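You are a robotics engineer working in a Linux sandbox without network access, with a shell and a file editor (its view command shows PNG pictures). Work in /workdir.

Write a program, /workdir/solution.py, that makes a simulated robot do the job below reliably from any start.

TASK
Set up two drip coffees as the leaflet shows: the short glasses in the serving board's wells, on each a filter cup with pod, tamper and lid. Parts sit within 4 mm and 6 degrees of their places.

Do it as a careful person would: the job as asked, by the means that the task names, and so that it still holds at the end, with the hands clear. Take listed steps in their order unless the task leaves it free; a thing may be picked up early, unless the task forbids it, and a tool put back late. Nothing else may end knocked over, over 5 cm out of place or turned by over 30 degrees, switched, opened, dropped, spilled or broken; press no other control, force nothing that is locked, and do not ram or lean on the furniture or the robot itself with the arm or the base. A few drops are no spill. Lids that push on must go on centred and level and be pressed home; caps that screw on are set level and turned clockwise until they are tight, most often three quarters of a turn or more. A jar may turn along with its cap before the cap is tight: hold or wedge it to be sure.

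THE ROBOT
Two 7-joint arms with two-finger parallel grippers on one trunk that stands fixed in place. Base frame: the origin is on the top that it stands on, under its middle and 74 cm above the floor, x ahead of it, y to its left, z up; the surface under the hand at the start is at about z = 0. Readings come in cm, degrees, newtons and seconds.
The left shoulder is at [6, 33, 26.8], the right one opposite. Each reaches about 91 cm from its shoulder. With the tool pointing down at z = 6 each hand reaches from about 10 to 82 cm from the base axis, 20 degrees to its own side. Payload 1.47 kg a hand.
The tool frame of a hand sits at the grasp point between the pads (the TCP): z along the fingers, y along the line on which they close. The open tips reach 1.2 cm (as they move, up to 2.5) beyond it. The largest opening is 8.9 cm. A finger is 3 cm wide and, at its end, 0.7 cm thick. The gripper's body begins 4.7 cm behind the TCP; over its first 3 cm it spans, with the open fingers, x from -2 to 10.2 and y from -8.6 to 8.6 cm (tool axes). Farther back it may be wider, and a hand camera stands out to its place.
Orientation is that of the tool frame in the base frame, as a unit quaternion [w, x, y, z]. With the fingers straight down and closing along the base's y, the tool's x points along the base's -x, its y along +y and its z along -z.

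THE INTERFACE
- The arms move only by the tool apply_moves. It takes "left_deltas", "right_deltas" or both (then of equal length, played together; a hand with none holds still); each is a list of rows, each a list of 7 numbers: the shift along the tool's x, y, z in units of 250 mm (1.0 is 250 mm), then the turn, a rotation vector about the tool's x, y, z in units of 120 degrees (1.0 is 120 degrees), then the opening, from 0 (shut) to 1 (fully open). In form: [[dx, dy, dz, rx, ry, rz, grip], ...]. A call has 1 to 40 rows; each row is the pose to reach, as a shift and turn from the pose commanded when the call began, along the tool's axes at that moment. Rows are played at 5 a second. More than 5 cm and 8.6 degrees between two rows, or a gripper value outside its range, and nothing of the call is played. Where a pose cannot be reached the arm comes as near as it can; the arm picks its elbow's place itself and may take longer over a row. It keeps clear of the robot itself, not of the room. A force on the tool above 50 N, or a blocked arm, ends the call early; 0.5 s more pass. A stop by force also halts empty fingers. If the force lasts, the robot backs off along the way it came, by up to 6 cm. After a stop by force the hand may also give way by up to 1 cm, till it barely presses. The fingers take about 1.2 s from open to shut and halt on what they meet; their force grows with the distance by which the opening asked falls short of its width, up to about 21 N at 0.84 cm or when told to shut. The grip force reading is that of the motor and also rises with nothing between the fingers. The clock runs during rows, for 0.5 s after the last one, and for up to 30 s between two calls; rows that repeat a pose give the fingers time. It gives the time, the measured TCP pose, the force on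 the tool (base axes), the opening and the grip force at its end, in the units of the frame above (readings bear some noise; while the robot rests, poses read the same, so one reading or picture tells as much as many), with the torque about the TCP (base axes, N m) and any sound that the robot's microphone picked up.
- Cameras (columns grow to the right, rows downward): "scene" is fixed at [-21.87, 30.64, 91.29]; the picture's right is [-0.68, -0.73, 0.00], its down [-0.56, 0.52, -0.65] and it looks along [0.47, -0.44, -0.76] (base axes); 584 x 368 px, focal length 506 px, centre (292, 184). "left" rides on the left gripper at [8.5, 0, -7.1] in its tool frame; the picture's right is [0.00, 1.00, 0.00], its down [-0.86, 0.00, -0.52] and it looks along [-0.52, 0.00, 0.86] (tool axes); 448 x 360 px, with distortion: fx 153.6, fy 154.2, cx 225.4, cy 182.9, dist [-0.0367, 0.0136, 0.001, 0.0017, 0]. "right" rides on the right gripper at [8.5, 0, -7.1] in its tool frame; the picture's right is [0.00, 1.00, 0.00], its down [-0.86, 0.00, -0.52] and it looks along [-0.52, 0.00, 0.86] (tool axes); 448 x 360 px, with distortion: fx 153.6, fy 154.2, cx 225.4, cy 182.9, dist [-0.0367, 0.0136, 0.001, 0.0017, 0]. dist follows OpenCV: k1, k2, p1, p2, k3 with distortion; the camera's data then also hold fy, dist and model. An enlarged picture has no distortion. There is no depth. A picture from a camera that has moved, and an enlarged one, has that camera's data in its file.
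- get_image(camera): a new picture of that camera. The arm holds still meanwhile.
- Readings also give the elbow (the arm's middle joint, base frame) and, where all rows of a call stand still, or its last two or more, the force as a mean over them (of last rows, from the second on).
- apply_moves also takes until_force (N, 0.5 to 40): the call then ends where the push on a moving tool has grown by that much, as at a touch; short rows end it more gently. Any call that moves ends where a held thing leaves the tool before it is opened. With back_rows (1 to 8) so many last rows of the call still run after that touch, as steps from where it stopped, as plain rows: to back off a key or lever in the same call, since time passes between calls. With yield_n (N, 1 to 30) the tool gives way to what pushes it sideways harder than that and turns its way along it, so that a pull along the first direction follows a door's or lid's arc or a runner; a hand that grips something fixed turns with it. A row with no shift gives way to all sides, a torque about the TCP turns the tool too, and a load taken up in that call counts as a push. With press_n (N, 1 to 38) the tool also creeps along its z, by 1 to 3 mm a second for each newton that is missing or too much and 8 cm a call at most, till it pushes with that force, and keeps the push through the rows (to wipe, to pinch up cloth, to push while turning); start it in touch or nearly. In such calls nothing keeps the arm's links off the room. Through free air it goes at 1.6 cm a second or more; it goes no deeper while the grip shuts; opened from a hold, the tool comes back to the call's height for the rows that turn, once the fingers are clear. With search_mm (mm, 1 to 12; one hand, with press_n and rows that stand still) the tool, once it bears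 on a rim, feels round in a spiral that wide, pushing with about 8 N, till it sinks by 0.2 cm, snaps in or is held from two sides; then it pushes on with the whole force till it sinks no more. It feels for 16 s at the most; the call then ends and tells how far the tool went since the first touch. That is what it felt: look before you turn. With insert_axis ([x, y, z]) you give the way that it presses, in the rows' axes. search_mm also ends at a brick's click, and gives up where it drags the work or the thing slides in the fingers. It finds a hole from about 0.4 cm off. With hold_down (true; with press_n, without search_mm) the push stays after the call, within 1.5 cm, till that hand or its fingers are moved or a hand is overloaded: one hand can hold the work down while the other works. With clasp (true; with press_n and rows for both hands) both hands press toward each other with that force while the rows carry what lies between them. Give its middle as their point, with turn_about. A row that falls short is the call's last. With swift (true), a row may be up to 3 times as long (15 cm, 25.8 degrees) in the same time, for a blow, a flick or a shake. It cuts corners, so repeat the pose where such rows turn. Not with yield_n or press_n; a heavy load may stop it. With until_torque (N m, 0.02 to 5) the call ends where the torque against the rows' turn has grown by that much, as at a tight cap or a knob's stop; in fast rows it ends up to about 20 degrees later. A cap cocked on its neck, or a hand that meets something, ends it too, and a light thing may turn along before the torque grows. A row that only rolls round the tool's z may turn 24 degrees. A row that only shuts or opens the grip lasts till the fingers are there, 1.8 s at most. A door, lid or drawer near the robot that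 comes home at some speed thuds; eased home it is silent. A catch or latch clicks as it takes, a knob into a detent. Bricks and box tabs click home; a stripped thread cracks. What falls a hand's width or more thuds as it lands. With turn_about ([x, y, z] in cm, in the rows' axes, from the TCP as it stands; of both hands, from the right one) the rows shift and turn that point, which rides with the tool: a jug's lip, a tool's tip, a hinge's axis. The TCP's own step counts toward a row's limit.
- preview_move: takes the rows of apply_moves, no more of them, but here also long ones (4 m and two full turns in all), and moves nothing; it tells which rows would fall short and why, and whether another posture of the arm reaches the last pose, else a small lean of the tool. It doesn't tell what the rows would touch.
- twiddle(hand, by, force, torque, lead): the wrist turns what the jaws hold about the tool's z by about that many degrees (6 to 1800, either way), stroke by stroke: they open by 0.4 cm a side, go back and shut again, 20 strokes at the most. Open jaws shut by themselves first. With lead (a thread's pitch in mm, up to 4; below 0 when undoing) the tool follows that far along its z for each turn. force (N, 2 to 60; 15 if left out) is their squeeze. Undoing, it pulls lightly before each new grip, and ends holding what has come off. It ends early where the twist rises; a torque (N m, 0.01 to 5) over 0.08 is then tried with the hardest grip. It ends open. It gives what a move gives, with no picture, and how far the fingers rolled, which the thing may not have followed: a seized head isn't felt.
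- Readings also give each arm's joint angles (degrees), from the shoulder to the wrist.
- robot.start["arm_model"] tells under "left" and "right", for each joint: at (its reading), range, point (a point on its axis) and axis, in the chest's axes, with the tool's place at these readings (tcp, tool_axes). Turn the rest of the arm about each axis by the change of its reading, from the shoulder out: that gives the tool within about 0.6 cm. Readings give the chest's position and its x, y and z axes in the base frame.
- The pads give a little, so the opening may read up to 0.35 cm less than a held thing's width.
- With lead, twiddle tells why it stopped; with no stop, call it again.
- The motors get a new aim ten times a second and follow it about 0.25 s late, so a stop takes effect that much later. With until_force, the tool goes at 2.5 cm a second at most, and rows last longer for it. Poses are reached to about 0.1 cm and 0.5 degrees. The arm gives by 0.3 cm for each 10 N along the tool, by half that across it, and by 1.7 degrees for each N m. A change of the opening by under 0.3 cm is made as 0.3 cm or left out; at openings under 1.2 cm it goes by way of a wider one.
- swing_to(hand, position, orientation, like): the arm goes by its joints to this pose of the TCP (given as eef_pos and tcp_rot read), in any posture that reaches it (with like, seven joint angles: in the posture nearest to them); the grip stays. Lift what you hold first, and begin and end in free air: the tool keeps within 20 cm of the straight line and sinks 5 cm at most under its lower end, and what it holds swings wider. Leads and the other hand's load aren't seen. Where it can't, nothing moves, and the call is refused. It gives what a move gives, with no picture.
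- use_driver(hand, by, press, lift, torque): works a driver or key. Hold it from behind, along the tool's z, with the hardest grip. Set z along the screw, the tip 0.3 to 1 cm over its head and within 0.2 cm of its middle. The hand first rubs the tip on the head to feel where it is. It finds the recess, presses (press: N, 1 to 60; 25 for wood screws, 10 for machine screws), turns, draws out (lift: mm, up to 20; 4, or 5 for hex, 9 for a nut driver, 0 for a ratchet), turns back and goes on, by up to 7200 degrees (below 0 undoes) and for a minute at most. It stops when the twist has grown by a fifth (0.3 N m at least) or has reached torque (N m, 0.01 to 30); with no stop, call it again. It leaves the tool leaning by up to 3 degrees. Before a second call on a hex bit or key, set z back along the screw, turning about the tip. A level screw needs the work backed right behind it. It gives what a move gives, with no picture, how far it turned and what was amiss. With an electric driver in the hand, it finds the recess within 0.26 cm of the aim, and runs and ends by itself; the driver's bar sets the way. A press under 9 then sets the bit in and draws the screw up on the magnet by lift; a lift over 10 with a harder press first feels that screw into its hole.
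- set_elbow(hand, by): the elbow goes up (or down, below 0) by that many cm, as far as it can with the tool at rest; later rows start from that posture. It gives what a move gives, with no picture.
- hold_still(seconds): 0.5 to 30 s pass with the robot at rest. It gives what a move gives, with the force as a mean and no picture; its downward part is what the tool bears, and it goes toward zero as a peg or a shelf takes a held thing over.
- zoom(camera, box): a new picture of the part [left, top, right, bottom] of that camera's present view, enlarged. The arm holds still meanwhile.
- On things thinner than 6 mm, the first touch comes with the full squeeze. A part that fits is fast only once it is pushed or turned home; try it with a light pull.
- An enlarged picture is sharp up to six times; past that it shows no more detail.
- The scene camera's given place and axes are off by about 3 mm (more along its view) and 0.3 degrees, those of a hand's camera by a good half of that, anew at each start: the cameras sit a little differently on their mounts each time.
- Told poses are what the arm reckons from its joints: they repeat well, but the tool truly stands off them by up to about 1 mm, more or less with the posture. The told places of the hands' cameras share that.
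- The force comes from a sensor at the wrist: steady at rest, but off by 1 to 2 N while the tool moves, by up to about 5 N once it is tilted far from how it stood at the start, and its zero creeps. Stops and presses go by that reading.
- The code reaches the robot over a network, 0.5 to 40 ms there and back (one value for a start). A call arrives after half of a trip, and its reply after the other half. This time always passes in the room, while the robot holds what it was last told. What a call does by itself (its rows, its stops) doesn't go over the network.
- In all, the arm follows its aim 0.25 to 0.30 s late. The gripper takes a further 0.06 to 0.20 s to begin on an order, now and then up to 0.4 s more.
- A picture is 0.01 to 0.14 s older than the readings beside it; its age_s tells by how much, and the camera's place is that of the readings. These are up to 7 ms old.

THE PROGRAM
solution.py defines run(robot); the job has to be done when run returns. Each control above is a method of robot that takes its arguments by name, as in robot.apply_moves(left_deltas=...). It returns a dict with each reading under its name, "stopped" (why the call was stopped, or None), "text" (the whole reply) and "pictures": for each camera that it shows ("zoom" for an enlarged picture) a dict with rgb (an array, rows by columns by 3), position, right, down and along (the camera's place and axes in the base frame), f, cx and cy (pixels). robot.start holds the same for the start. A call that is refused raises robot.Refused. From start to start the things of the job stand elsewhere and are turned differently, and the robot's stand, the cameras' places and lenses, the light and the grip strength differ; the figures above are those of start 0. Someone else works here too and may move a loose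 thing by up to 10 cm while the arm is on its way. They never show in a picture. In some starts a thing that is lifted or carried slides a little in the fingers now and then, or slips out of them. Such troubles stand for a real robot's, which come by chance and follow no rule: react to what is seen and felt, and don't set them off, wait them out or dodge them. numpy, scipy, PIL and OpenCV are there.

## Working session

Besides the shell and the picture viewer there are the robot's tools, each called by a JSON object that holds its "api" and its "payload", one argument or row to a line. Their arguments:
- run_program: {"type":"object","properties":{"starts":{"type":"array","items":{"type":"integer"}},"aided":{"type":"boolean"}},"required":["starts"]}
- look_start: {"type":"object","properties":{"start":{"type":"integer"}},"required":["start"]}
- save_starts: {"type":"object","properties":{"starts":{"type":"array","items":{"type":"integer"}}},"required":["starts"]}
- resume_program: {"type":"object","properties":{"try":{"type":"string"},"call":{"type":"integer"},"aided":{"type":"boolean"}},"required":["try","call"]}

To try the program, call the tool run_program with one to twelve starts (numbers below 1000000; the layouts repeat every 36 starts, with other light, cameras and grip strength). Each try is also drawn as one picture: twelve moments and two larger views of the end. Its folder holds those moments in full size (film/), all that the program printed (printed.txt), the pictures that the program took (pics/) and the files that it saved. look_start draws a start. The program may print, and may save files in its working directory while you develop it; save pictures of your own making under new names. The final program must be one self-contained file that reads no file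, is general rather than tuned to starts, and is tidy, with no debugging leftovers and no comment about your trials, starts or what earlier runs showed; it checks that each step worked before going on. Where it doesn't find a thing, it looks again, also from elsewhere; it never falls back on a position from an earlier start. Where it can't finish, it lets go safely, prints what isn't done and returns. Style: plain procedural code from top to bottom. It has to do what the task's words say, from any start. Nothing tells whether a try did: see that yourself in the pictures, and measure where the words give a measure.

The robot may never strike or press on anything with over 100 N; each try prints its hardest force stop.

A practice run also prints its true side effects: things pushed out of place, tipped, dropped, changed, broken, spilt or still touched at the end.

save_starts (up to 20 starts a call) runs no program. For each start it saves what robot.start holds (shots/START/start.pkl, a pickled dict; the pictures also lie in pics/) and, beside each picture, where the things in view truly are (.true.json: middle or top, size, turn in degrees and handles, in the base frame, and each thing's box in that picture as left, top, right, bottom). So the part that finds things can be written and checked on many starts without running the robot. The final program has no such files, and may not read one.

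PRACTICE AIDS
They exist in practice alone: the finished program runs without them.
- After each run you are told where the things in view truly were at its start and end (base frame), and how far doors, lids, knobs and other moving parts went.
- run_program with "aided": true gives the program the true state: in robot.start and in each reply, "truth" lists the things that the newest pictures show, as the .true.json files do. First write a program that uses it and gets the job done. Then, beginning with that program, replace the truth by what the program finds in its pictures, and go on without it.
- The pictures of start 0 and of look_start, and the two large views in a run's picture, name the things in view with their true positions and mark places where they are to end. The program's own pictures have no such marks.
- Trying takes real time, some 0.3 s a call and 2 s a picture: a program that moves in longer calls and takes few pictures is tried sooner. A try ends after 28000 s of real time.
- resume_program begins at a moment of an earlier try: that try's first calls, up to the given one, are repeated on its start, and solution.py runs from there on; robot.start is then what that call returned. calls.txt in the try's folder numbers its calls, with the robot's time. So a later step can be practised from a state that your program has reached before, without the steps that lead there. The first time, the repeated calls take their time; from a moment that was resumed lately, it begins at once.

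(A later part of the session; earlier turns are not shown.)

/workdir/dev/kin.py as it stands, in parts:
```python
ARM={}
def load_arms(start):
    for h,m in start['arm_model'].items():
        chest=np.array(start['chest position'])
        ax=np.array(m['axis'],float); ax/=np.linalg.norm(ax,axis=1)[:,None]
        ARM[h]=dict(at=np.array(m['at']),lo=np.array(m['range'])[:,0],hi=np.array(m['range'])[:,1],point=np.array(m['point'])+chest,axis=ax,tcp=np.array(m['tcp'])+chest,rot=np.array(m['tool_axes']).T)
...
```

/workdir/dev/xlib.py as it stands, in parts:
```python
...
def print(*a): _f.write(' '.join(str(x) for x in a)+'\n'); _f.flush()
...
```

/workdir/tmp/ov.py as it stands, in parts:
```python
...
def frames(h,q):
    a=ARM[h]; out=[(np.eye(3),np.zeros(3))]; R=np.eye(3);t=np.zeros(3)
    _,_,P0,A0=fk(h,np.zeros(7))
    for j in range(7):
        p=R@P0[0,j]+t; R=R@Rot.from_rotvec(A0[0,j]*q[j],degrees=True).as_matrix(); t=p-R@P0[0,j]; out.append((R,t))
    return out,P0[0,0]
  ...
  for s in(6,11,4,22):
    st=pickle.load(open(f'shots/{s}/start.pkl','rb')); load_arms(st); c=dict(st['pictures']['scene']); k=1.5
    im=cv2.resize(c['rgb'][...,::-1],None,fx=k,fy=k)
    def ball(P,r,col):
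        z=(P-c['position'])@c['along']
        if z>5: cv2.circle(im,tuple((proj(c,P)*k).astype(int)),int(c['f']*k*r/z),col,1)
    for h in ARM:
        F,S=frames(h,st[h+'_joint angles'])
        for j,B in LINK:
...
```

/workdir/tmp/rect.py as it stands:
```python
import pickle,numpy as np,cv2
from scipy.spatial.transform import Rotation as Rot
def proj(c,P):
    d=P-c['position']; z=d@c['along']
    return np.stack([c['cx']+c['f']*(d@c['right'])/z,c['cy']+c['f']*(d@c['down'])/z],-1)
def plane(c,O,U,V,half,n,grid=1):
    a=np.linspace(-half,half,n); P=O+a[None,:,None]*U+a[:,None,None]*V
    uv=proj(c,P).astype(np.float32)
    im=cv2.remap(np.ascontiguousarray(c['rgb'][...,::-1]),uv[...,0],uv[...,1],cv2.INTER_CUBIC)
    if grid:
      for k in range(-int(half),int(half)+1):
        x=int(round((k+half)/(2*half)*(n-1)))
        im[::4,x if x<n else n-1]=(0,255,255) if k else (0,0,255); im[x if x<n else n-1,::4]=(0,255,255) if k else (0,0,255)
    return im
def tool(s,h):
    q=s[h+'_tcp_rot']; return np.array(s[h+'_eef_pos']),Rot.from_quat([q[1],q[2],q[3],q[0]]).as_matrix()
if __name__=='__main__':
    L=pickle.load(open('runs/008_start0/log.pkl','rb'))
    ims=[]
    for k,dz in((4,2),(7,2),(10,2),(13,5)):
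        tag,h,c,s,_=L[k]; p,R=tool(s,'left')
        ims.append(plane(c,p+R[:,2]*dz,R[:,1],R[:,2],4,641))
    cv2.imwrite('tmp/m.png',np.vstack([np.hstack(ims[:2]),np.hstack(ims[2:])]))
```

View /workdir/tmp/m.png

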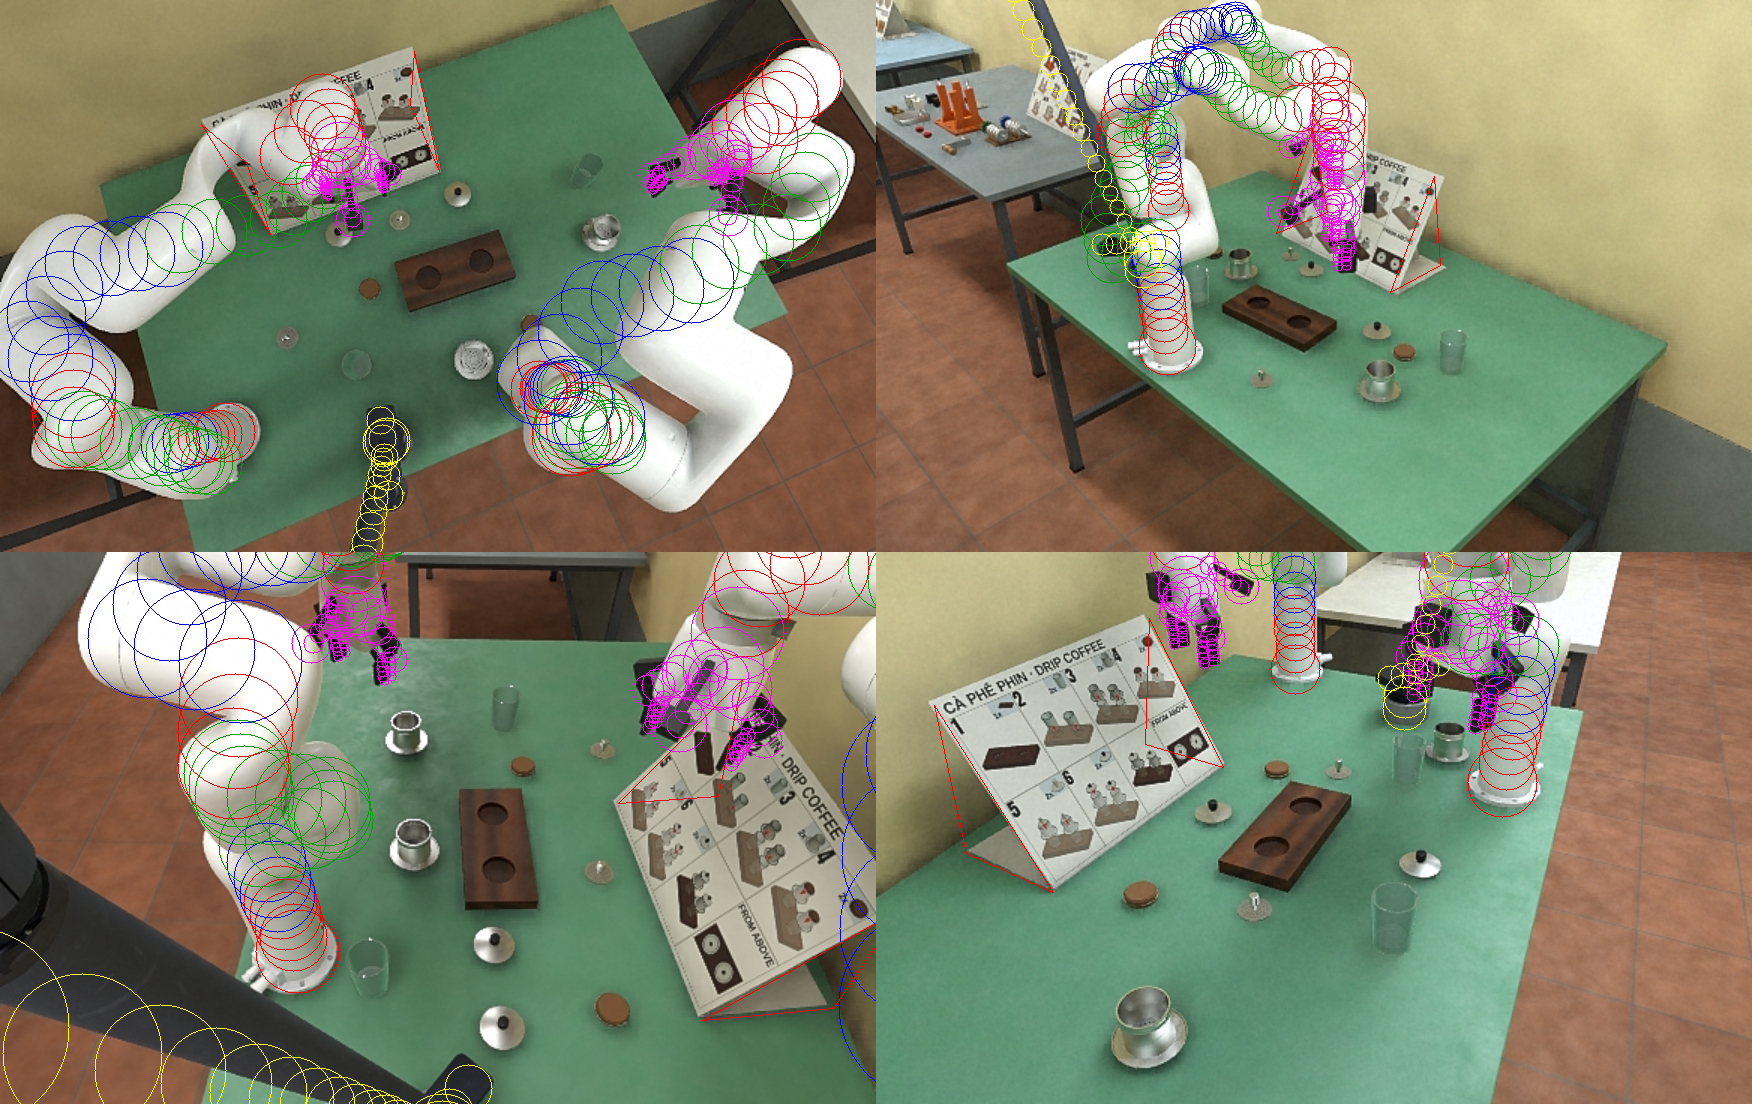

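```bash
cd /workdir; cat > tmp/carve.py <<'E'
import sys; sys.path.insert(0,'tmp')
from ov import *
import ov
boxes={2:((-12,12),(-18,18),(-10,24)),4:((-12,14),(-18,18),(20,54)),5:((-14,8),(-16,16),(42,72)),6:((-18,6),(-12,12),(54,76)),7:((-24,4),(-12,12),(68,92)),'m':((-36,12),(-9,9),(0,96))}
res={}
data=[]
for s in range(36):
    st=pickle.load(open(f'shots/{s}/start.pkl','rb')); c=st['pictures']['scene']
    a=cv2.GaussianBlur(c['rgb'],(3,3),0).astype(float); mx=a.max(2);mn=a.min(2)
    bg=((mx-mn)/(mx+1)>.27)&(mx>50)&(a[...,2]<mx)
    load_arms(st); data.append((c,bg,{h:frames(h,st[h+'_joint angles']) for h in ARM}))
W=np.full((800,1750,3),255,np.uint8); x0=10
for j,b in boxes.items():
    g=np.stack(np.meshgrid(*[np.arange(lo,hi+.01,.5) for lo,hi in b],indexing='ij'),-1); V=g.reshape(-1,3)
    n=np.zeros(len(V));k=np.zeros(len(V))
    for c,bg,Fs in data:
        for h in (['left','right'] if j!='m' else ['left']):
            if j=='m': P=V
            else:
                F,S=Fs[h]; P=(V*[1,1 if h=='left' else -1,1]+S)@F[j][0].T+F[j][1]
            uv=np.round(proj(c,P)).astype(int); ok=(uv>=0).all(1)&(uv[:,0]<584)&(uv[:,1]<368)&((P-c['position'])@c['along']>0)
            n+=ok; k[ok]+=bg[uv[ok,1],uv[ok,0]]
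    occ=((k<=.06*n+.5)&(n>=4)).reshape(g.shape[:3])
    for row,ax in((0,1),(1,0)):
        if j=='m' and row: continue
        im=occ.sum(ax).T[::-1]; sc=4 if j!='m' else 3
        im=cv2.resize((255-np.minimum(im*8+(im>0)*60,255)).astype(np.uint8),None,fx=sc,fy=sc,interpolation=0); im=cv2.cvtColor(im,8)
        hb=b[0] if ax==1 else b[1]
        for v in range(-40,100,5):
            if hb[0]<=v<=hb[1]: x=int((v-hb[0])*2*sc+sc/2); im[::3,x]=(0,0,255) if v==0 else (255,150,0); cv2.putText(im,str(v),(x-6,im.shape[0]-2),0,.3,(0,120,0))
            if b[2][0]<=v<=b[2][1]: y=int((b[2][1]-v)*2*sc+sc/2); im[y,::3]=(255,150,0); cv2.putText(im,str(v),(0,y),0,.35,(0,120,0))
        W[20+row*330:20+row*330+im.shape[0],x0:x0+im.shape[1]]=im
    cv2.putText(W,str(j),(x0,14),0,.5,(0,0,0)); x0+=300 if j in(2,4,5) else 245
cv2.imwrite('tmp/m.png',W[:660])
E
python3 tmp/carve.py
```

```text
(no output)
```

View /workdir/tmp/m.png

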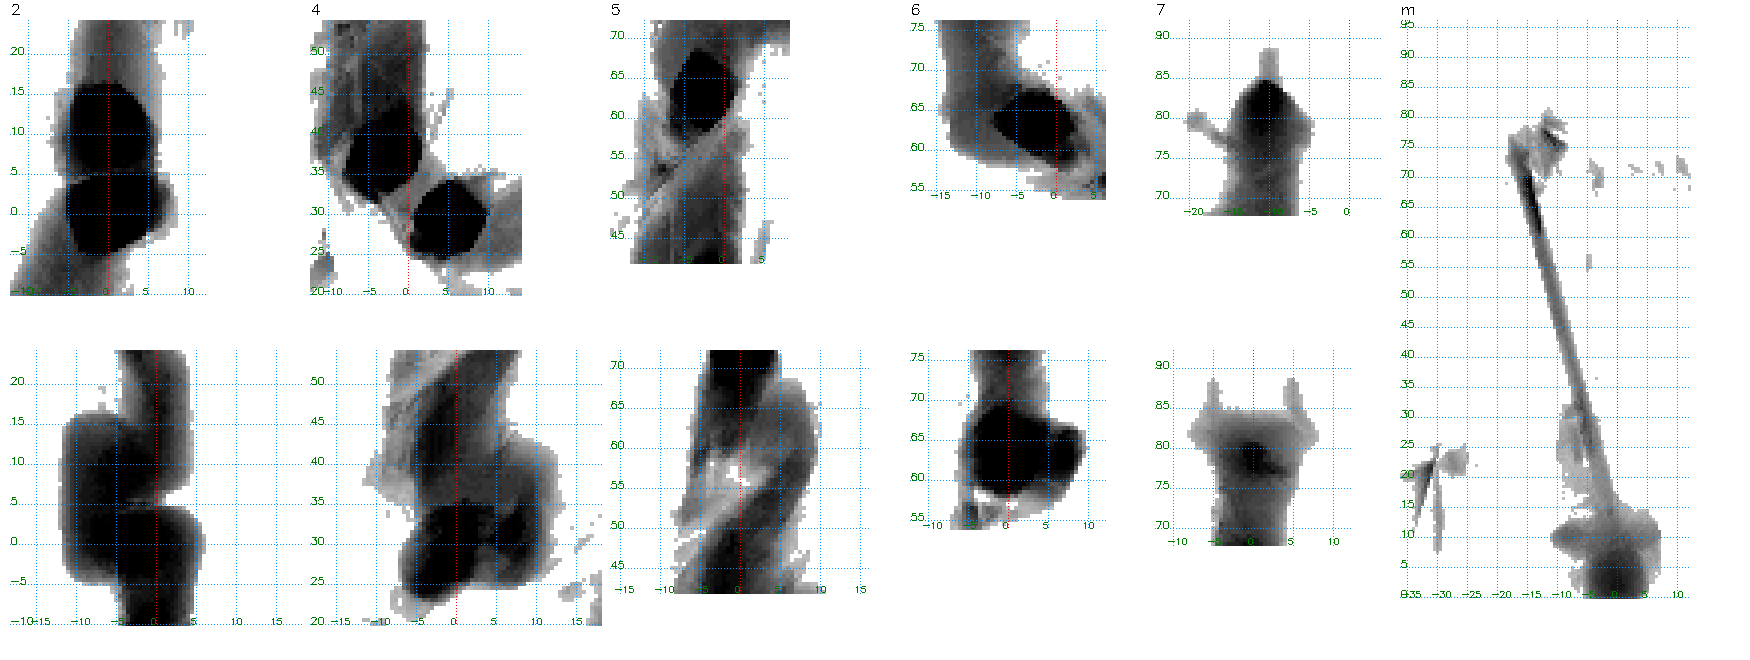

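```bash
cd /workdir; cat > dev/p1_base.py <<'E'
"""Sets up two drip coffees: glasses in the board's wells, then filter cups, pods, tampers and lids.

Lengths are in cm, angles in degrees, and places in the base frame unless said otherwise.
"""
import cv2
import numpy as np
from scipy.optimize import least_squares
from scipy.spatial.distance import cdist
from scipy.spatial.transform import Rotation

HANDS = ("left", "right")
STEPS = ("glass", "cup", "pod", "tamper", "lid")
UP = np.array([0.0, 0.0, 1.0])

# Heights count from a part's underside.
#   width, gape: the opening on the part, and on the way to it
#   pinch, bite: the height at which it is held, and how far the finger tips reach beyond that
#   floor: the lowest that a finger tip may come
#   seat: the height of its underside over the table in the finished coffee
#   entry: how far above its seat it meets the rim that it goes into
PARTS = {
    "glass": dict(radius=3.0, height=7.8, width=5.9, gape=8.4, pinch=7.0, bite=1.8, floor=3.0, seat=1.2, entry=1.2),
    "cup": dict(radius=4.2, height=5.8, width=5.85, gape=8.4, pinch=5.0, bite=1.8, floor=2.0, seat=8.3, entry=0.7),
    "pod": dict(radius=2.35, height=1.6, width=4.35, gape=6.8, pinch=1.0, bite=0.5, floor=0.25, seat=9.2, entry=4.9),
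    "tamper": dict(radius=2.4, height=2.9, width=1.36, gape=4.0, pinch=2.2, bite=0.7, floor=0.6, seat=10.8, entry=3.3),
    "lid": dict(radius=3.1, height=3.0, width=1.56, gape=4.2, pinch=2.4, bite=0.7, floor=1.35, seat=13.4, entry=0.7),
}
BOARD_HALF = np.array([12.5, 5.8])
BOARD_TOP = 2.4
WELL_OFFSET = 5.5
LEAFLET_HALF_WIDTH, LEAFLET_RUN, LEAFLET_DEPTH, LEAFLET_TOP = 21.0, 13.45, 19.3, 26.5
FULL_OPENING = 8.87

READINGS = {}  # the robot's latest readings
ARMS = {}  # for each hand: its kinematics, its camera, the opening asked and what it holds
WORLD = {}  # what has been seen: table, wall, leaflet, board, loose parts and the two stacks


def unit(v):
    return v / np.linalg.norm(v, axis=-1, keepdims=True)


def heading(yaw):
    """The level unit vector(s) at this angle from the base's x."""
    a = np.radians(yaw)
    return np.stack([np.cos(a), np.sin(a), 0 * a], -1)


def bearing(v):
    return np.degrees(np.arctan2(v[..., 1], v[..., 0]))


def wrap(angle):
    return (angle + 180) % 360 - 180


def lean_of(axis):
    """The angle between an axis and the vertical."""
    return np.degrees(np.arccos(np.clip(axis @ UP, -1, 1)))


def tool_axes(yaw, tilt=0.0):
    """Fingers down, the camera looking toward yaw, and the fingers swung that way by tilt."""
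    angles = np.stack(np.broadcast_arrays(yaw, 180.0 - np.asarray(tilt)), -1)
    return Rotation.from_euler("ZY", angles, degrees=True).as_matrix()


def tip_reach(opening):
    """How far the finger tips stand beyond the TCP: their links swing as they close."""
    return np.sqrt(5.5**2 - (3.55 - (FULL_OPENING - opening) / 2) ** 2) - 3.0


def note(reply):
    READINGS.update(reply)
    return reply


def tool_pose(hand):
    w, x, y, z = READINGS[hand + "_tcp_rot"]
    return np.array(READINGS[hand + "_eef_pos"]), Rotation.from_quat([x, y, z, w]).as_matrix()


def posture(hand):
    return np.array(READINGS[hand + "_joint angles"])
E
cat > dev/p2_arm.py <<'E'


# ---------------------------------------------------------------- the arms and the room around them


def chain(*balls, step=4.0):
    """Balls (x, y, z, radius) strung along a polyline."""
    balls = np.array(balls, float)
    runs = [np.linspace(a, b, int(np.ceil(np.linalg.norm(a[:3] - b[:3]) / step)), endpoint=False)
            for a, b in zip(balls, balls[1:])]
    return np.vstack(runs + [balls[-1]])


# The left arm's links from its shoulder, with all joints at zero; the right arm is its mirror image.
LINKS = [
    chain((0, 0, -21, 5), (0, 0, -12, 5)),
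    chain((0, 0, -8, 5), (0, 1, 0, 5.2)),
    chain((0, -7, 0, 5), (0, -7, 11, 5), (0, 0, 11, 5), (0, 0, 19, 4.6)),
    chain((0, 0, 23, 4.6), (5.25, -2, 29.3, 4.8)),
    chain((5.25, 7.5, 29.3, 4.8), (-2.5, 7.5, 37.5, 4.8), (-2.5, 0, 38, 4.6), (-2.5, 0, 44, 4.4)),
    chain((-2.5, 0, 47, 4.4), (-2.5, 6, 58, 3.6), (-2.5, 5.5, 63.5, 4.2)),
    chain((-2.5, 0, 63.5, 4.6), (-10.1, 0, 63, 4.6), (-10.1, 0, 71, 4.4)),
]
MAST = np.vstack([chain((0, 0, 2, 5.5), (0, 0, 6, 5.3)), chain((4, 0, 10.5, 3.4), (-8, 0, 10.5, 3.4), step=2),
                  chain((-2, 0, 14, 2.5), (-16, 0, 72, 2.5)), [(-13, 0, 75, 7)]])


def load_arms(start):
    """Takes each arm's joint axes from the robot's own model and sets them to the zero posture."""
    chest = np.array(start["chest position"])
    for hand in HANDS:
        model = start["arm_model"][hand]
        arm = ARMS[hand] = dict(point=np.array(model["point"]) + chest, axis=unit(np.array(model["axis"])),
                                tcp=np.array(model["tcp"]) + chest, axes=np.array(model["tool_axes"]).T,
                                limits=np.array(model["range"]).T, opening=FULL_OPENING, load=None,
                                lens=start["pictures"][hand], shift=np.zeros(3), skew=np.eye(3))
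        tcp, axes, points, directions, _ = forward(hand, -np.array(model["at"]))
        arm.update(tcp=tcp[0], axes=axes[0], point=points[0], axis=directions[0])
        mirror = [1, 1 if hand == "left" else -1, 1, 1]
        arm["links"] = [link * mirror + [*arm["point"][0], 0] for link in LINKS]


def forward(hand, q):
    """For postures q: the TCP, the tool's axes, the joints' points and axes, and the links' frames."""
    arm, q = ARMS[hand], np.radians(np.atleast_2d(q))
    turn, shift = np.tile(np.eye(3), (len(q), 1, 1)), np.zeros((len(q), 3))
    points, directions, frames = [], [], []
    for point, axis, angle in zip(arm["point"], arm["axis"], q.T[..., None, None]):
        frames.append((turn, shift))
        points.append(turn @ point + shift)
        directions.append(turn @ axis)
        k = np.cross(np.eye(3), axis)
        turn = turn @ (np.eye(3) + np.sin(angle) * k + (1 - np.cos(angle)) * (k @ k))
        shift = points[-1] - turn @ point
    return turn @ arm["tcp"] + shift, turn @ arm["axes"], np.stack(points, 1), np.stack(directions, 1), frames


def solve(hand, q, tcp, axes, rounds=25):
    """The postures nearest to q that give these tool poses, and whether each one does."""
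    low, high = ARMS[hand]["limits"] + [[3, 3, 3, 18, 3, 45, 3], [-3, -3, -3, -3, -3, -3, -3]]
    q = np.atleast_2d(q)
    for _ in range(rounds):
        now, now_axes, points, directions, _ = forward(hand, q)
        twist = Rotation.from_matrix(axes @ now_axes.transpose(0, 2, 1)).as_rotvec()
        miss = np.hstack([tcp - now, 20 * twist])
        if np.abs(miss).max() < 0.01:
            break
        jac = np.concatenate([np.cross(directions, now[:, None] - points), 20 * directions], 2)
        step = np.degrees(jac @ np.linalg.solve(jac.transpose(0, 2, 1) @ jac + 0.5 * np.eye(6), miss[..., None]))[..., 0]
        q = np.clip(q + step * 25 / np.maximum(25, np.abs(step).max(1, keepdims=True)), low, high)
    return q, np.linalg.norm(miss, axis=1) < 0.06


def plain_posture(hand, tcp, axes, swivel=0.0):
    """A first guess with the elbow up; with no swivel of the wrist the arm lies in one upright plane."""
    arm = ARMS[hand]
    sense = arm["axis"][0, 2]
    azimuth = bearing(np.atleast_2d(tcp) - arm["point"][0])
    roll = wrap(bearing(np.atleast_2d(axes[..., 1])) + 90 - azimuth)
    q = np.tile([0.0, -10, 0, 130, 0, 55, 0], (len(roll), 1))
    q[:, 0], q[:, 4] = sense * azimuth, swivel
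    q[:, 6] = np.clip(wrap(-sense * roll - swivel), -170, 170)
    return q


def hand_balls(opening, load=None):
    """The gripper, its camera and what it holds, as balls in the tool frame."""
    y, tip = opening / 2, tip_reach(opening)
    balls = [chain((0, 0, -14, 4.8), (0, 0, -10, 4.6)), chain((0, -2.5, -8, 3.3), (0, 2.5, -8, 3.3), step=2.5),
             chain((5, 0, -11.5, 1.5), (7.5, 0, -9.5, 1.8), step=2), [(8.9, 0, -7.8, 3.0)]]
    for side in (-1, 1):
        balls.append(chain((0, side * 5, -8, 2.2), (0, side * (y + 2.2), tip - 5.6, 2.1), step=2))
        balls.append(chain((0, side * (y + 0.9), tip - 3.4, 1.3), (0, side * (y + 0.6), tip - 1.4, 0.9), step=1))
        balls += [chain((x, side * (y + 0.35), tip - 3, 0.55), (x, side * (y + 0.35), tip - 0.5, 0.55), step=1.3)
                  for x in (-1.05, 1.05)]
    if load:
        part = PARTS[load["kind"]]
        rim = circle(load["base"], load["axis"], part["radius"] - 0.5, 0.5, 10)[0]
        balls.append(np.hstack([rim, np.full((len(rim), 1), 0.5)]))
        balls.append([(*(load["base"] + load["axis"] * part["height"] / 2), min(2.8, part["height"] / 2))])
    return np.vstack(balls)


def circle(base, axis, radius, height, count):
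    """Points on a ring round the axis (or each of the axes), and the ring's direction at them."""
    u = unit(np.cross(axis, [0.6, 0.8, 1e-6]))[..., None, :]
    v = np.cross(axis[..., None, :], u)
    a = np.linspace(0, 2 * np.pi, count, endpoint=False)[:, None]
    centre = (base + axis * height)[..., None, :]
    return centre + radius * (u * np.cos(a) + v * np.sin(a)), v * np.cos(a) - u * np.sin(a)


def arm_balls(hand, q, opening, load=None):
    """For postures q: each link's balls and then the hand's, as (centres, radii)."""
    tcp, axes, _, _, frames = forward(hand, q)
    shapes = ARMS[hand]["links"] + [hand_balls(opening, load)]
    return [(shape[:, :3] @ turn.transpose(0, 2, 1) + shift[:, None], shape[:, 3])
            for shape, (turn, shift) in zip(shapes, frames + [(axes, tcp)])]


def joined(balls):
    return np.concatenate([c for c, _ in balls], 1), np.concatenate([r for _, r in balls])


def outside(*gaps):
    """The distance from a solid, given the distances from its faces."""
    gaps = np.stack(np.broadcast_arrays(*gaps))
    return np.linalg.norm(np.maximum(gaps, 0), axis=0) + np.minimum(gaps.max(0), 0)


def in_frame(thing, points):
    """Points along, across and above a thing that stands on the table."""
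    d = points - thing["at"]
    return d @ heading(thing["yaw"]), d @ heading(thing["yaw"] + 90), d[..., 2]


def wells():
    board = WORLD["board"]
    return [board["at"] + side * WELL_OFFSET * heading(board["yaw"]) for side in (-1, 1)]


def room_gap(points, skip=None):
    """The distance of points from the wall and from all that stands on the table, but for skip."""
    gaps = [np.full(points.shape[:-1], 50.0)]
    if WORLD["wall"]:
        gaps.append(-in_frame(WORLD["wall"], points)[0] - 1.5)
    if WORLD["leaflet"]:
        back, side, z = in_frame(WORLD["leaflet"], points)
        face = (z * LEAFLET_RUN - back * LEAFLET_TOP) / np.hypot(LEAFLET_RUN, LEAFLET_TOP)
        gaps.append(outside(np.maximum(face, z - LEAFLET_TOP), back - LEAFLET_DEPTH, np.abs(side) - LEAFLET_HALF_WIDTH) - 0.8)
    pillars = [(p["at"], PARTS[p["kind"]]["radius"], PARTS[p["kind"]]["height"]) for p in WORLD["loose"] if p is not skip]
    if WORLD["board"]:
        x, y, z = in_frame(WORLD["board"], points)
        if skip is None or "kind" in skip:
            gaps.append(outside(np.abs(x) - BOARD_HALF[0], np.abs(y) - BOARD_HALF[1], z - BOARD_TOP))
        for well, stack in zip(wells(), WORLD["stacks"]):
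            if stack is not skip:
                pillars += [(well, PARTS[k]["radius"], PARTS[k]["seat"] + PARTS[k]["height"]) for k in stack["parts"]]
    for at, radius, top in pillars:
        gaps.append(outside(np.linalg.norm(points[..., :2] - at[:2], axis=-1) - radius, points[..., 2] - top))
    return np.min(gaps, 0)


def clearance(hand, q, opening, load=None, skip=None):
    """For postures q, the least gap to the room, the mast, the other arm and the arm's own foot."""
    balls = arm_balls(hand, q, opening, load)
    centres, radii = joined(balls[2:])
    above_table = np.where(radii > 1.4, centres[..., 2] - 0.5, 50)
    gap = (np.minimum(room_gap(centres, skip), above_table) - radii).min(1)
    other = HANDS[hand == "left"]
    others, other_radii = joined(arm_balls(other, posture(other), ARMS[other]["opening"]))
    fixed = np.vstack([MAST, np.column_stack([others[0], other_radii])])
    apart = (cdist(centres.reshape(-1, 3), fixed[:, :3]) - fixed[:, 3]).min(1).reshape(centres.shape[:2]) - radii
    (foot, foot_radii), (wrist, wrist_radii) = joined(balls[:3]), joined(balls[5:])
    own = np.linalg.norm(wrist[:, :, None] - foot[:, None], axis=-1) - wrist_radii[:, None] - foot_radii
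    return np.min([gap, apart.min(1) - 0.5, own.min((1, 2))], 0)
E
cat > tmp/r1.py <<'E'
import pickle,time
exec(open('dev/p1_base.py').read()); exec(open('dev/p2_arm.py').read())
np.set_printoptions(suppress=True,precision=1,linewidth=200)
allt=pickle.load(open('tmp/allt.pkl','rb'))
KIND={'short glass':'glass','filter cup':'cup','coffee pod':'pod','coffee tamper':'tamper','filter lid':'lid'}
def setup(s):
    st=pickle.load(open(f'shots/{s}/start.pkl','rb')); note(st); load_arms(st)
    WORLD.update(wall=None,loose=[],stacks=[dict(parts=[]),dict(parts=[])])
    for t in allt[s]:
        at=np.array([*t['centre'][:2],0])
        if t['name'] in KIND: WORLD['loose'].append(dict(kind=KIND[t['name']],at=at))
        elif 'board' in t['name']: WORLD['board']=dict(at=at,yaw=t['yaw'])
        else: WORLD['leaflet']=dict(at=at-9.65*heading(t['yaw']+90),yaw=t['yaw']+90)
    for h,az in(('left',25),('right',-25)):
        p=ARMS[h]['point'][0]*[1,1,0]+heading(az)*30+UP*36; R=tool_axes(az+180)
        q,ok=solve(h,plain_posture(h,p,R),p,R); READINGS[h+'_joint angles']=q[0]
if __name__=='__main__':
  setup(0); print(READINGS['left_joint angles'],READINGS['right_joint angles'],tool_axes(0))
  for h in HANDS:
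    p=np.array([40,0,20.]);R=tool_axes(100)
    for sw in(0,60): print(plain_posture(h,p,R,sw),solve(h,plain_posture(h,p,R,sw),p,R))
  for s,xy in((28,(6.3,-44.9)),(28,(21.4,-36)),(2,(12.6,-46.4)),(33,(5.9,-50.5)),(33,(18.8,-44.2)),(34,(21.7,-38.9)),(4,(10.1,21)),(22,(5.4,18.1)),(1,(8.2,-7.7)),(34,(9.8,1.3)),(31,(90.8,17.1)),(19,(86.1,-7.8)),(19,(82.3,5.5)),(8,(86.9,30.2)),(31,(79.1,.9))):
    setup(s); part=min(WORLD['loose'],key=lambda p:np.linalg.norm(p['at'][:2]-xy)); D=PARTS[part['kind']]
    out=[]
    for h in HANDS:
      for sw in(0,70,-70,150,-150):
        yaw,tilt=[a.ravel() for a in np.meshgrid(np.arange(0,360,10.),[0,12,-12,24,-24,36,-36,-46])]
        R=tool_axes(yaw,tilt); t=np.radians(tilt)
        z=np.maximum(D['pinch'],D['floor']+D['bite']*np.cos(t)+1.5*np.abs(np.sin(t)))
        p=part['at']+z[:,None]*UP-R[:,:,2]*(tip_reach(D['width'])-D['bite'])
        q0,ok0=solve(h,plain_posture(h,p,R,sw),p+UP*7,R,40); q1,ok1=solve(h,q0,p,R)
        ok=ok0&ok1
        if not ok.any(): continue
        c=np.minimum(clearance(h,q0[ok],D['gape'],skip=part),clearance(h,q1[ok],D['gape'],skip=part))
        cost=np.abs(tilt[ok])*.05-np.minimum(c,2)+np.abs(q1[ok][:,4])*.005
        k=cost.argmin()
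        if c[k]>0: out.append(f"   {h} sw{sw} n{(c>.5).sum()} yaw{yaw[ok][k]:.0f} tilt{tilt[ok][k]:.0f} c{c[k]:.1f} {np.round(q1[ok][k])}")
    print(s,part['kind'],xy); print('\n'.join(out[:3] if s!=28 else out))
E
time python3 tmp/r1.py
```

```text
[-25.  -34.1  -0.  125.9   0.   88.2   0. ] [-25.  -34.1   0.  125.9  -0.   88.2   0. ] [[-1.  0.  0.]
 [ 0.  1.  0.]
 [-0.  0. -1.]]
[[ 44.2 -10.    0.  130.    0.   55.  -35.8]] (array([[ 44.1,   2.4,  -0. , 118.9,   0. ,  58.7, -35.9]]), array([ True]))
[[ 44.2 -10.    0.  130.   60.   55.  -95.8]] (array([[ 34.7,   2.5,   9.6, 118.9,  -0.5,  58.7, -35.5]]), array([ True]))
[[ 44.1 -10.    0.  130.    0.   55.  124.1]] (array([[ 44.1,   2.4,   0. , 118.9,  -0. ,  58.7, 124.1]]), array([ True]))
[[ 44.1 -10.    0.  130.   60.   55.   64.1]] (array([[ 34.7,   2.4,   9.6, 118.9,  -0.5,  58.7, 124.5]]), array([ True]))
28 cup (6.3, -44.9)
   right sw0 n40 yaw90 tilt24 c4.7 [-89. -32.  -0. 177.   0.  59.   1.]
   right sw70 n30 yaw90 tilt24 c4.0 [-104.  -33.   20.  176.   12.   60.   -8.]
   right sw-70 n39 yaw100 tilt24 c4.7 [-72. -33. -17. 176. -12.  60.   4.]
   right sw150 n9 yaw60 tilt24 c3.3 [-119.  -36.   24.  177.   24.   62.    2.]
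   right sw-150 n12 yaw110 tilt36 c2.8 [-54. -17. -28. 167. -14.  65.   2.]
28 glass (21.4, -36)
   left sw0 n91 yaw30 tilt0 c2.0 [ 77.  61.  -0.  48.  -0.  70. -73.]
   left sw70 n83 yaw30 tilt0 c1.8 [ 80.  62.  -6.  48.   6.  70. -75.]
   left sw-70 n71 yaw210 tilt0 c2.3 [ 75.  62.   6.  48.  -5.  70. 109.]
   left sw150 n48 yaw80 tilt0 c1.5 [ 84.  62. -16.  48.  15.  71. -28.]
   left sw-150 n31 yaw130 tilt0 c2.6 [ 71.  62.  14.  48. -13.  71.  32.]
   right sw0 n73 yaw170 tilt24 c5.5 [-11. -26.   0. 169.  -0.  61.  -1.]
   right sw70 n61 yaw170 tilt12 c3.5 [-26. -45.  21. 178.  17.  59. -13.]
   right sw-70 n82 yaw170 tilt12 c4.3 [  4. -45. -20. 178. -17.  59.  11.]
   right sw150 n21 yaw140 tilt24 c5.4 [-43. -30.  25. 169.  21.  64.   3.]
   right sw-150 n37 yaw200 tilt24 c6.6 [ 21. -30. -24. 170. -21.  64.  -4.]
2 tamper (12.6, -46.4)
   left sw0 n2 yaw40 tilt-36 c2.1 [ 76.  79.   5.  31.  33.  57. -79.]
   left sw70 n2 yaw40 tilt-36 c2.1 [ 79.  80.  -8.  29.  46.  60. -81.]
   left sw-70 n4 yaw40 tilt-36 c2.1 [ 69.  80.  29.  33.   6.  54. -72.]
33 pod (5.9, -50.5)
   right sw0 n88 yaw90 tilt12 c3.9 [-90. -23.   0. 177.  -0.  38.  -0.]
   right sw70 n67 yaw290 tilt-12 c2.8 [-109.  -26.   30.  177.   16.   39.  154.]
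   right sw-70 n75 yaw250 tilt-12 c3.4 [ -72.  -26.  -30.  177.  -16.   39. -154.]
33 tamper (18.8, -44.2)
   left sw0 n12 yaw60 tilt-24 c2.0 [ 75.  67.   3.  50.  19.  47. -55.]
   left sw70 n10 yaw50 tilt-24 c2.9 [ 78.  74.  -9.  36.  33.  59. -68.]
   left sw-70 n11 yaw50 tilt-24 c2.9 [ 68.  75.  21.  38.   1.  55. -59.]
34 cup (21.7, -38.9)
   left sw0 n46 yaw250 tilt12 c2.1 [ 76.  59.   1.  59.   8.  53. 142.]
   left sw70 n39 yaw240 tilt12 c2.4 [ 79.  61.  -8.  55.  18.  57. 127.]
   left sw-70 n33 yaw50 tilt-12 c3.9 [ 70.  64.  11.  51.  -0.  59. -56.]
4 glass (10.1, 21)
   left sw0 n49 yaw110 tilt24 c5.5 [ 71. -34.  -0. 174.   0.  64.   1.]
   left sw70 n39 yaw110 tilt24 c4.9 [ 56. -36.  19. 174.  11.  65.  -8.]
   left sw-70 n54 yaw110 tilt24 c5.6 [ 87. -36. -19. 174. -11.  65.  10.]
22 cup (5.4, 18.1)
   left sw0 n46 yaw250 tilt-24 c2.2 [ 94. -24.   5. 172.  -3.  56. 171.]
   left sw70 n32 yaw250 tilt-24 c2.4 [ 75. -26.  28. 171.   9.  56. 161.]
   left sw-70 n49 yaw220 tilt-12 c2.9 [ 150.  -79.  -69.  178.  -67.   91. -172.]
1 cup (8.2, -7.7)
   left sw0 n43 yaw100 tilt0 c1.5 [ 87.   7.  -0. 142.  -0.  31.   7.]
   left sw70 n33 yaw120 tilt0 c1.5 [ 70.   7.  17. 142.  -4.  31.  30.]
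   left sw-70 n43 yaw130 tilt0 c1.5 [104.   7. -17. 142.   4.  31.  34.]
34 glass (9.8, 1.3)
   left sw0 n40 yaw190 tilt12 c1.8 [ 85. -11.  -8. 158.  19.  35.  72.]
   left sw70 n37 yaw190 tilt12 c1.8 [ 69. -11.   9. 158.  24.  36.  68.]
   left sw-70 n35 yaw190 tilt12 c1.8 [116. -14. -40. 159.   5.  33.  82.]
31 tamper (90.8, 17.1)
   left sw0 n6 yaw170 tilt-46 c3.1 [11. 76. -1. 50. -1.  8.  2.]
   left sw70 n6 yaw190 tilt-46 c3.1 [ 30.  87. -47.  41.  36.  22.  23.]
   left sw-70 n6 yaw140 tilt-46 c3.1 [ -3.  93.  51.  22. -22.  35. -45.]
19 tamper (86.1, -7.8)
   right sw0 n14 yaw190 tilt-36 c3.0 [20. 71. -3. 52. -7. 22. 15.]
   right sw70 n15 yaw170 tilt-36 c2.7 [ 34.  82. -38.  38.  20.  36.  33.]
   right sw-70 n7 yaw170 tilt-36 c2.3 [ 17.  78.  12.  36. -44.  40.  54.]
19 glass (82.3, 5.5)
   left sw0 n35 yaw160 tilt-24 c7.7 [20. 70.  0. 42.  0. 44. -0.]
   left sw70 n29 yaw170 tilt-24 c7.4 [ 27.  71. -18.  40.  15.  46.   7.]
   left sw-70 n29 yaw150 tilt-24 c8.1 [ 12.  71.  18.  40. -14.  46.  -8.]
8 pod (86.9, 30.2)
   left sw0 n39 yaw180 tilt-24 c3.8 [ 2. 70. -0. 48. -1. 38.  3.]
   left sw70 n35 yaw210 tilt-24 c3.4 [ 10.  84. -20.  23.   6.  55.  38.]
   left sw-70 n33 yaw150 tilt-24 c2.2 [ -8.  79.  23.  34. -10.  49. -32.]
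31 glass (79.1, 0.9)
   left sw0 n45 yaw160 tilt-24 c5.2 [24. 64. -0. 53. -2. 40.  5.]
   left sw70 n38 yaw190 tilt-24 c3.9 [ 34.  73. -20.  37.   4.  53.  39.]
   left sw-70 n39 yaw130 tilt-24 c6.2 [ 13.  69.  19.  44.  -7.  47. -29.]
real	0m16.987s
user	0m16.903s
sys	0m0.131s
```

```bash
cd /workdir; python3 - <<'E'
s=open('dev/p2_arm.py').read()
a=s.index('def plain_posture');b=s.index('def hand_balls')
s=s[:a]+'''def plain_posture(hand, tcp, axes):
    """A first guess for these tool poses: the elbow up and the whole arm in one upright plane."""
    arm = ARMS[hand]
    sense = arm["axis"][0, 2]
    azimuth = bearing(np.atleast_2d(tcp) - arm["point"][0])
    roll = wrap(bearing(np.atleast_2d(axes[..., 1])) + 90 - azimuth)
    q = np.tile([0.0, -10, 0, 130, 0, 55, 0], (len(roll), 1))
    q[:, 0], q[:, 6] = sense * azimuth, np.clip(-sense * roll, -170, 170)
    return q


'''+s[b:]
s=s.replace('''arm_balls(other, posture(other), ARMS[other]["opening"])''','''arm_balls(other, ARMS[other]["rest"], FULL_OPENING)''')
s=s.replace('''lens=start["pictures"][hand], shift''','''rest=posture(hand), lens=start["pictures"][hand], shift''')
open('dev/p2_arm.py','w').write(s)
s=open('tmp/r1.py').read()
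s=s[:s.index("if __name__")].replace("READINGS[h+'_joint angles']=q[0]","READINGS[h+'_joint angles']=ARMS[h]['rest']=q[0]")
open('tmp/r1.py','w').write(s)
E
cat > tmp/c1.py <<'E'
exec(open('tmp/r1.py').read())
def project(pic,P):
    d=P-pic['position']; z=np.maximum(d@pic['along'],1e-3); x=d@pic['right']/z; y=d@pic['down']/z
    if 'dist' in pic:
        r2=np.minimum(x*x+y*y,4); k=1+pic['dist'][0]*r2+pic['dist'][1]*r2*r2; x=x*k;y=y*k
    return np.stack([pic['cx']+pic['f']*x,pic['cy']+pic.get('fy',pic['f'])*y],-1)
ims=[]
for s in range(36):
    st=pickle.load(open(f'shots/{s}/start.pkl','rb')); setup(s)
    line=f'{s:2d}'
    for h in HANDS:
        pic=st['pictures'][h]; a=pic['rgb'].astype(float)+2
        g=(a[...,1]>1.15*a[...,0])&(a[...,1]>1.05*a[...,2]); tab=np.median(a[g],0)
        def col(P):
            uv=np.round(project(pic,P)).astype(int); ok=(uv>=0).all(1)&(uv[:,0]<448)&(uv[:,1]<290)
            return np.median(a[uv[ok,1],uv[ok,0]],0) if ok.sum()>3 else a[0,0]*np.nan
        L=WORLD['leaflet'];B=WORLD['board']
        c=col(L['at']+heading(L['yaw']+90)*np.linspace(-19,19,20)[:,None]+heading(L['yaw'])*.6+UP*1.2)
        b=col(B['at']+heading(B['yaw'])*np.linspace(-11,11,20)[:,None]+heading(B['yaw']+90)*4+UP*2.4)
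        f=lambda c:f'{c[1]:3.0f} {np.log(c[1]/c[0]):5.2f} {np.log(c[1]/c[2]):5.2f}'
        line+=f' | tab {f(tab)} paper {f(c)} board {f(b)}'
    if s%2==0: print(line)
    if s in(8,14,16,19,23,29,30,31,4,22,2,20):
        X,Y=np.meshgrid(np.arange(130,-20,-.5),np.arange(95,-95,-.5),indexing='ij'); P=np.stack([X,Y,0*X],-1)
        pic=st['pictures']['scene']; uv=project(pic,P).astype(np.float32)
        im=cv2.remap(pic['rgb'][...,::-1],uv[...,0],uv[...,1],1)
        for q in((6,33),(6,-33)): cv2.circle(im,(int((95-q[1])*2),int((130-q[0])*2)),12,(0,0,255))
        cv2.putText(im,str(s),(5,20),0,.7,(0,0,255),2); ims.append(im)
cv2.imwrite('tmp/m.png',np.vstack([np.hstack(ims[i:i+4]) for i in(0,4,8)]))
E
python3 tmp/c1.py
```

```text
 0 | tab 148  0.25  0.31 paper 162 -0.10  0.17 board  74 -0.45  0.32 | tab 166  0.28  0.28 paper 178 -0.08  0.15 board  74 -0.44  0.35
 2 | tab 140  0.43  0.16 paper 154  0.05  0.03 board nan   nan   nan | tab 170  0.36  0.19 paper 178 -0.01  0.06 board  72 -0.32  0.15
 4 | tab 163  0.35  0.27 paper 204 -0.02  0.09 board  70 -0.42  0.44 | tab 133  0.38  0.25 paper 175  0.01  0.09 board  74 -0.25  0.18
 6 | tab 170  0.31  0.27 paper 197 -0.04  0.12 board  97 -0.27  0.19 | tab 154  0.37  0.23 paper 146  0.00  0.07 board  52 -0.39  0.37
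 8 | tab 145  0.37  0.21 paper 181  0.01  0.06 board  52 -0.38  0.34 | tab 152  0.35  0.23 paper 203  0.00  0.08 board  79 -0.22  0.14
10 | tab 181  0.35  0.19 paper 194 -0.01  0.07 board  98 -0.30  0.12 | tab 181  0.35  0.17 paper 183  0.01  0.05 board  76 -0.36  0.23
12 | tab 154  0.40  0.22 paper 180  0.04  0.08 board  90 -0.11  0.07 | tab 149  0.46  0.18 paper 172  0.08  0.04 board  60 -0.22  0.17
14 | tab 186  0.37  0.21 paper 230  0.01  0.07 board  79 -0.35  0.36 | tab 182  0.33  0.24 paper 206  0.02  0.12 board 101 -0.28  0.19
16 | tab 162  0.37  0.25 paper 220  0.00  0.09 board 116 -0.18  0.12 | tab 149  0.37  0.25 paper 176 -0.01  0.09 board  67 -0.43  0.42
18 | tab 154  0.37  0.18 paper 223  0.00  0.02 board  84 -0.24  0.07 | tab 171  0.41  0.14 paper 166  0.06  0.02 board  56 -0.34  0.28
20 | tab 160  0.41  0.18 paper 223  0.07  0.03 board  77 -0.14  0.17 | tab 159  0.41  0.22 paper 186  0.04  0.06 board  62 -0.27  0.24
22 | tab 171  0.38  0.24 paper 210  0.00  0.08 board  78 -0.38  0.41 | tab 157  0.36  0.24 paper 204 -0.01  0.08 board  90 -0.27  0.16
24 | tab 150  0.33  0.21 paper 212 -0.02  0.07 board 107 -0.19  0.09 | tab 188  0.35  0.23 paper 208 -0.02  0.07 board  75 -0.46  0.39
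26 | tab 157  0.36  0.24 paper 194 -0.01  0.09 board 110 -0.19  0.13 | tab 165  0.34  0.25 paper 184 -0.01  0.10 board  77 -0.34  0.25
28 | tab 160  0.36  0.25 paper 193 -0.00  0.11 board 108 -0.19  0.13 | tab 179  0.37  0.20 paper 192  0.01  0.06 board  76 -0.25  0.16
30 | tab 141  0.36  0.20 paper 202 -0.00  0.05 board 109 -0.16  0.06 | tab 176  0.37  0.21 paper 210  0.00  0.05 board  90 -0.30  0.20
32 | tab 174  0.33  0.24 paper 199 -0.01  0.10 board  98 -0.27  0.17 | tab 168  0.32  0.26 paper 184 -0.03  0.12 board  70 -0.36  0.32
34 | tab 161  0.39  0.18 paper 180  0.03  0.05 board 107 -0.17  0.05 | tab 140  0.38  0.20 paper 149  0.01  0.06 board  61 -0.35  0.23
```

View /workdir/tmp/m.png

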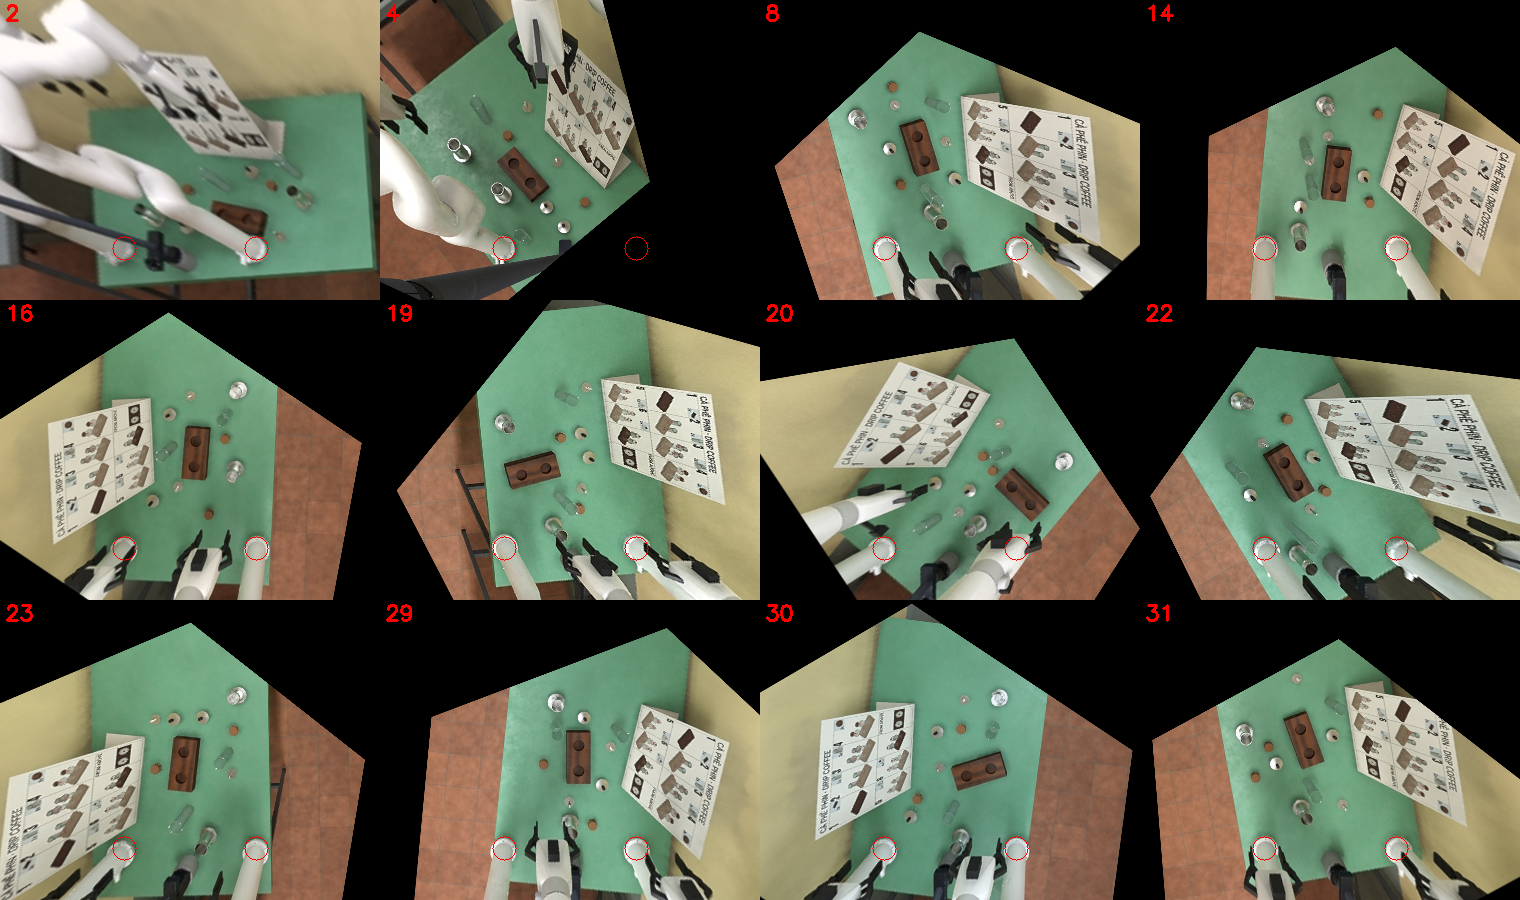

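```bash
cd /workdir; cat > tmp/rings.py <<'E'
import sys; sys.path.insert(0,'tmp')
from rect import *
L=pickle.load(open('runs/005_start0/log.pkl','rb'))
Z=[l for l in L if 'dist' not in l[2]]
X,Y=np.array([1.,0,0]),np.array([0,1.,0])
a=np.radians(-79);u=np.array([np.cos(a),np.sin(a),0])
jobs=[(0,[12.6,1.3,7.8]),(1,[12.6,1.3,7.8]),(0,[12.6,1.3,1.1]),(10,[31.4,33.1,5.8]),(11,[31.4,33.1,5.8]),(11,[31.4,33.1,.9]),(10,[31.4,33.1,.9]),(3,[19.3,-9.1,1.6]),(8,np.array([32.7,-3.4,2.4])+5.5*u),(9,np.array([32.7,-3.4,2.4])-5.5*u),(7,[45.6,-9.4,.9]),(5,[41.5,10,.3])]
ims=[plane(Z[k][2],np.array(O),X,Y,4.5,433) for k,O in jobs]
cv2.imwrite('tmp/m.png',np.vstack([np.hstack(ims[i:i+4]) for i in(0,4,8)]))
E
python3 tmp/rings.py
```

```text
(no output)
```

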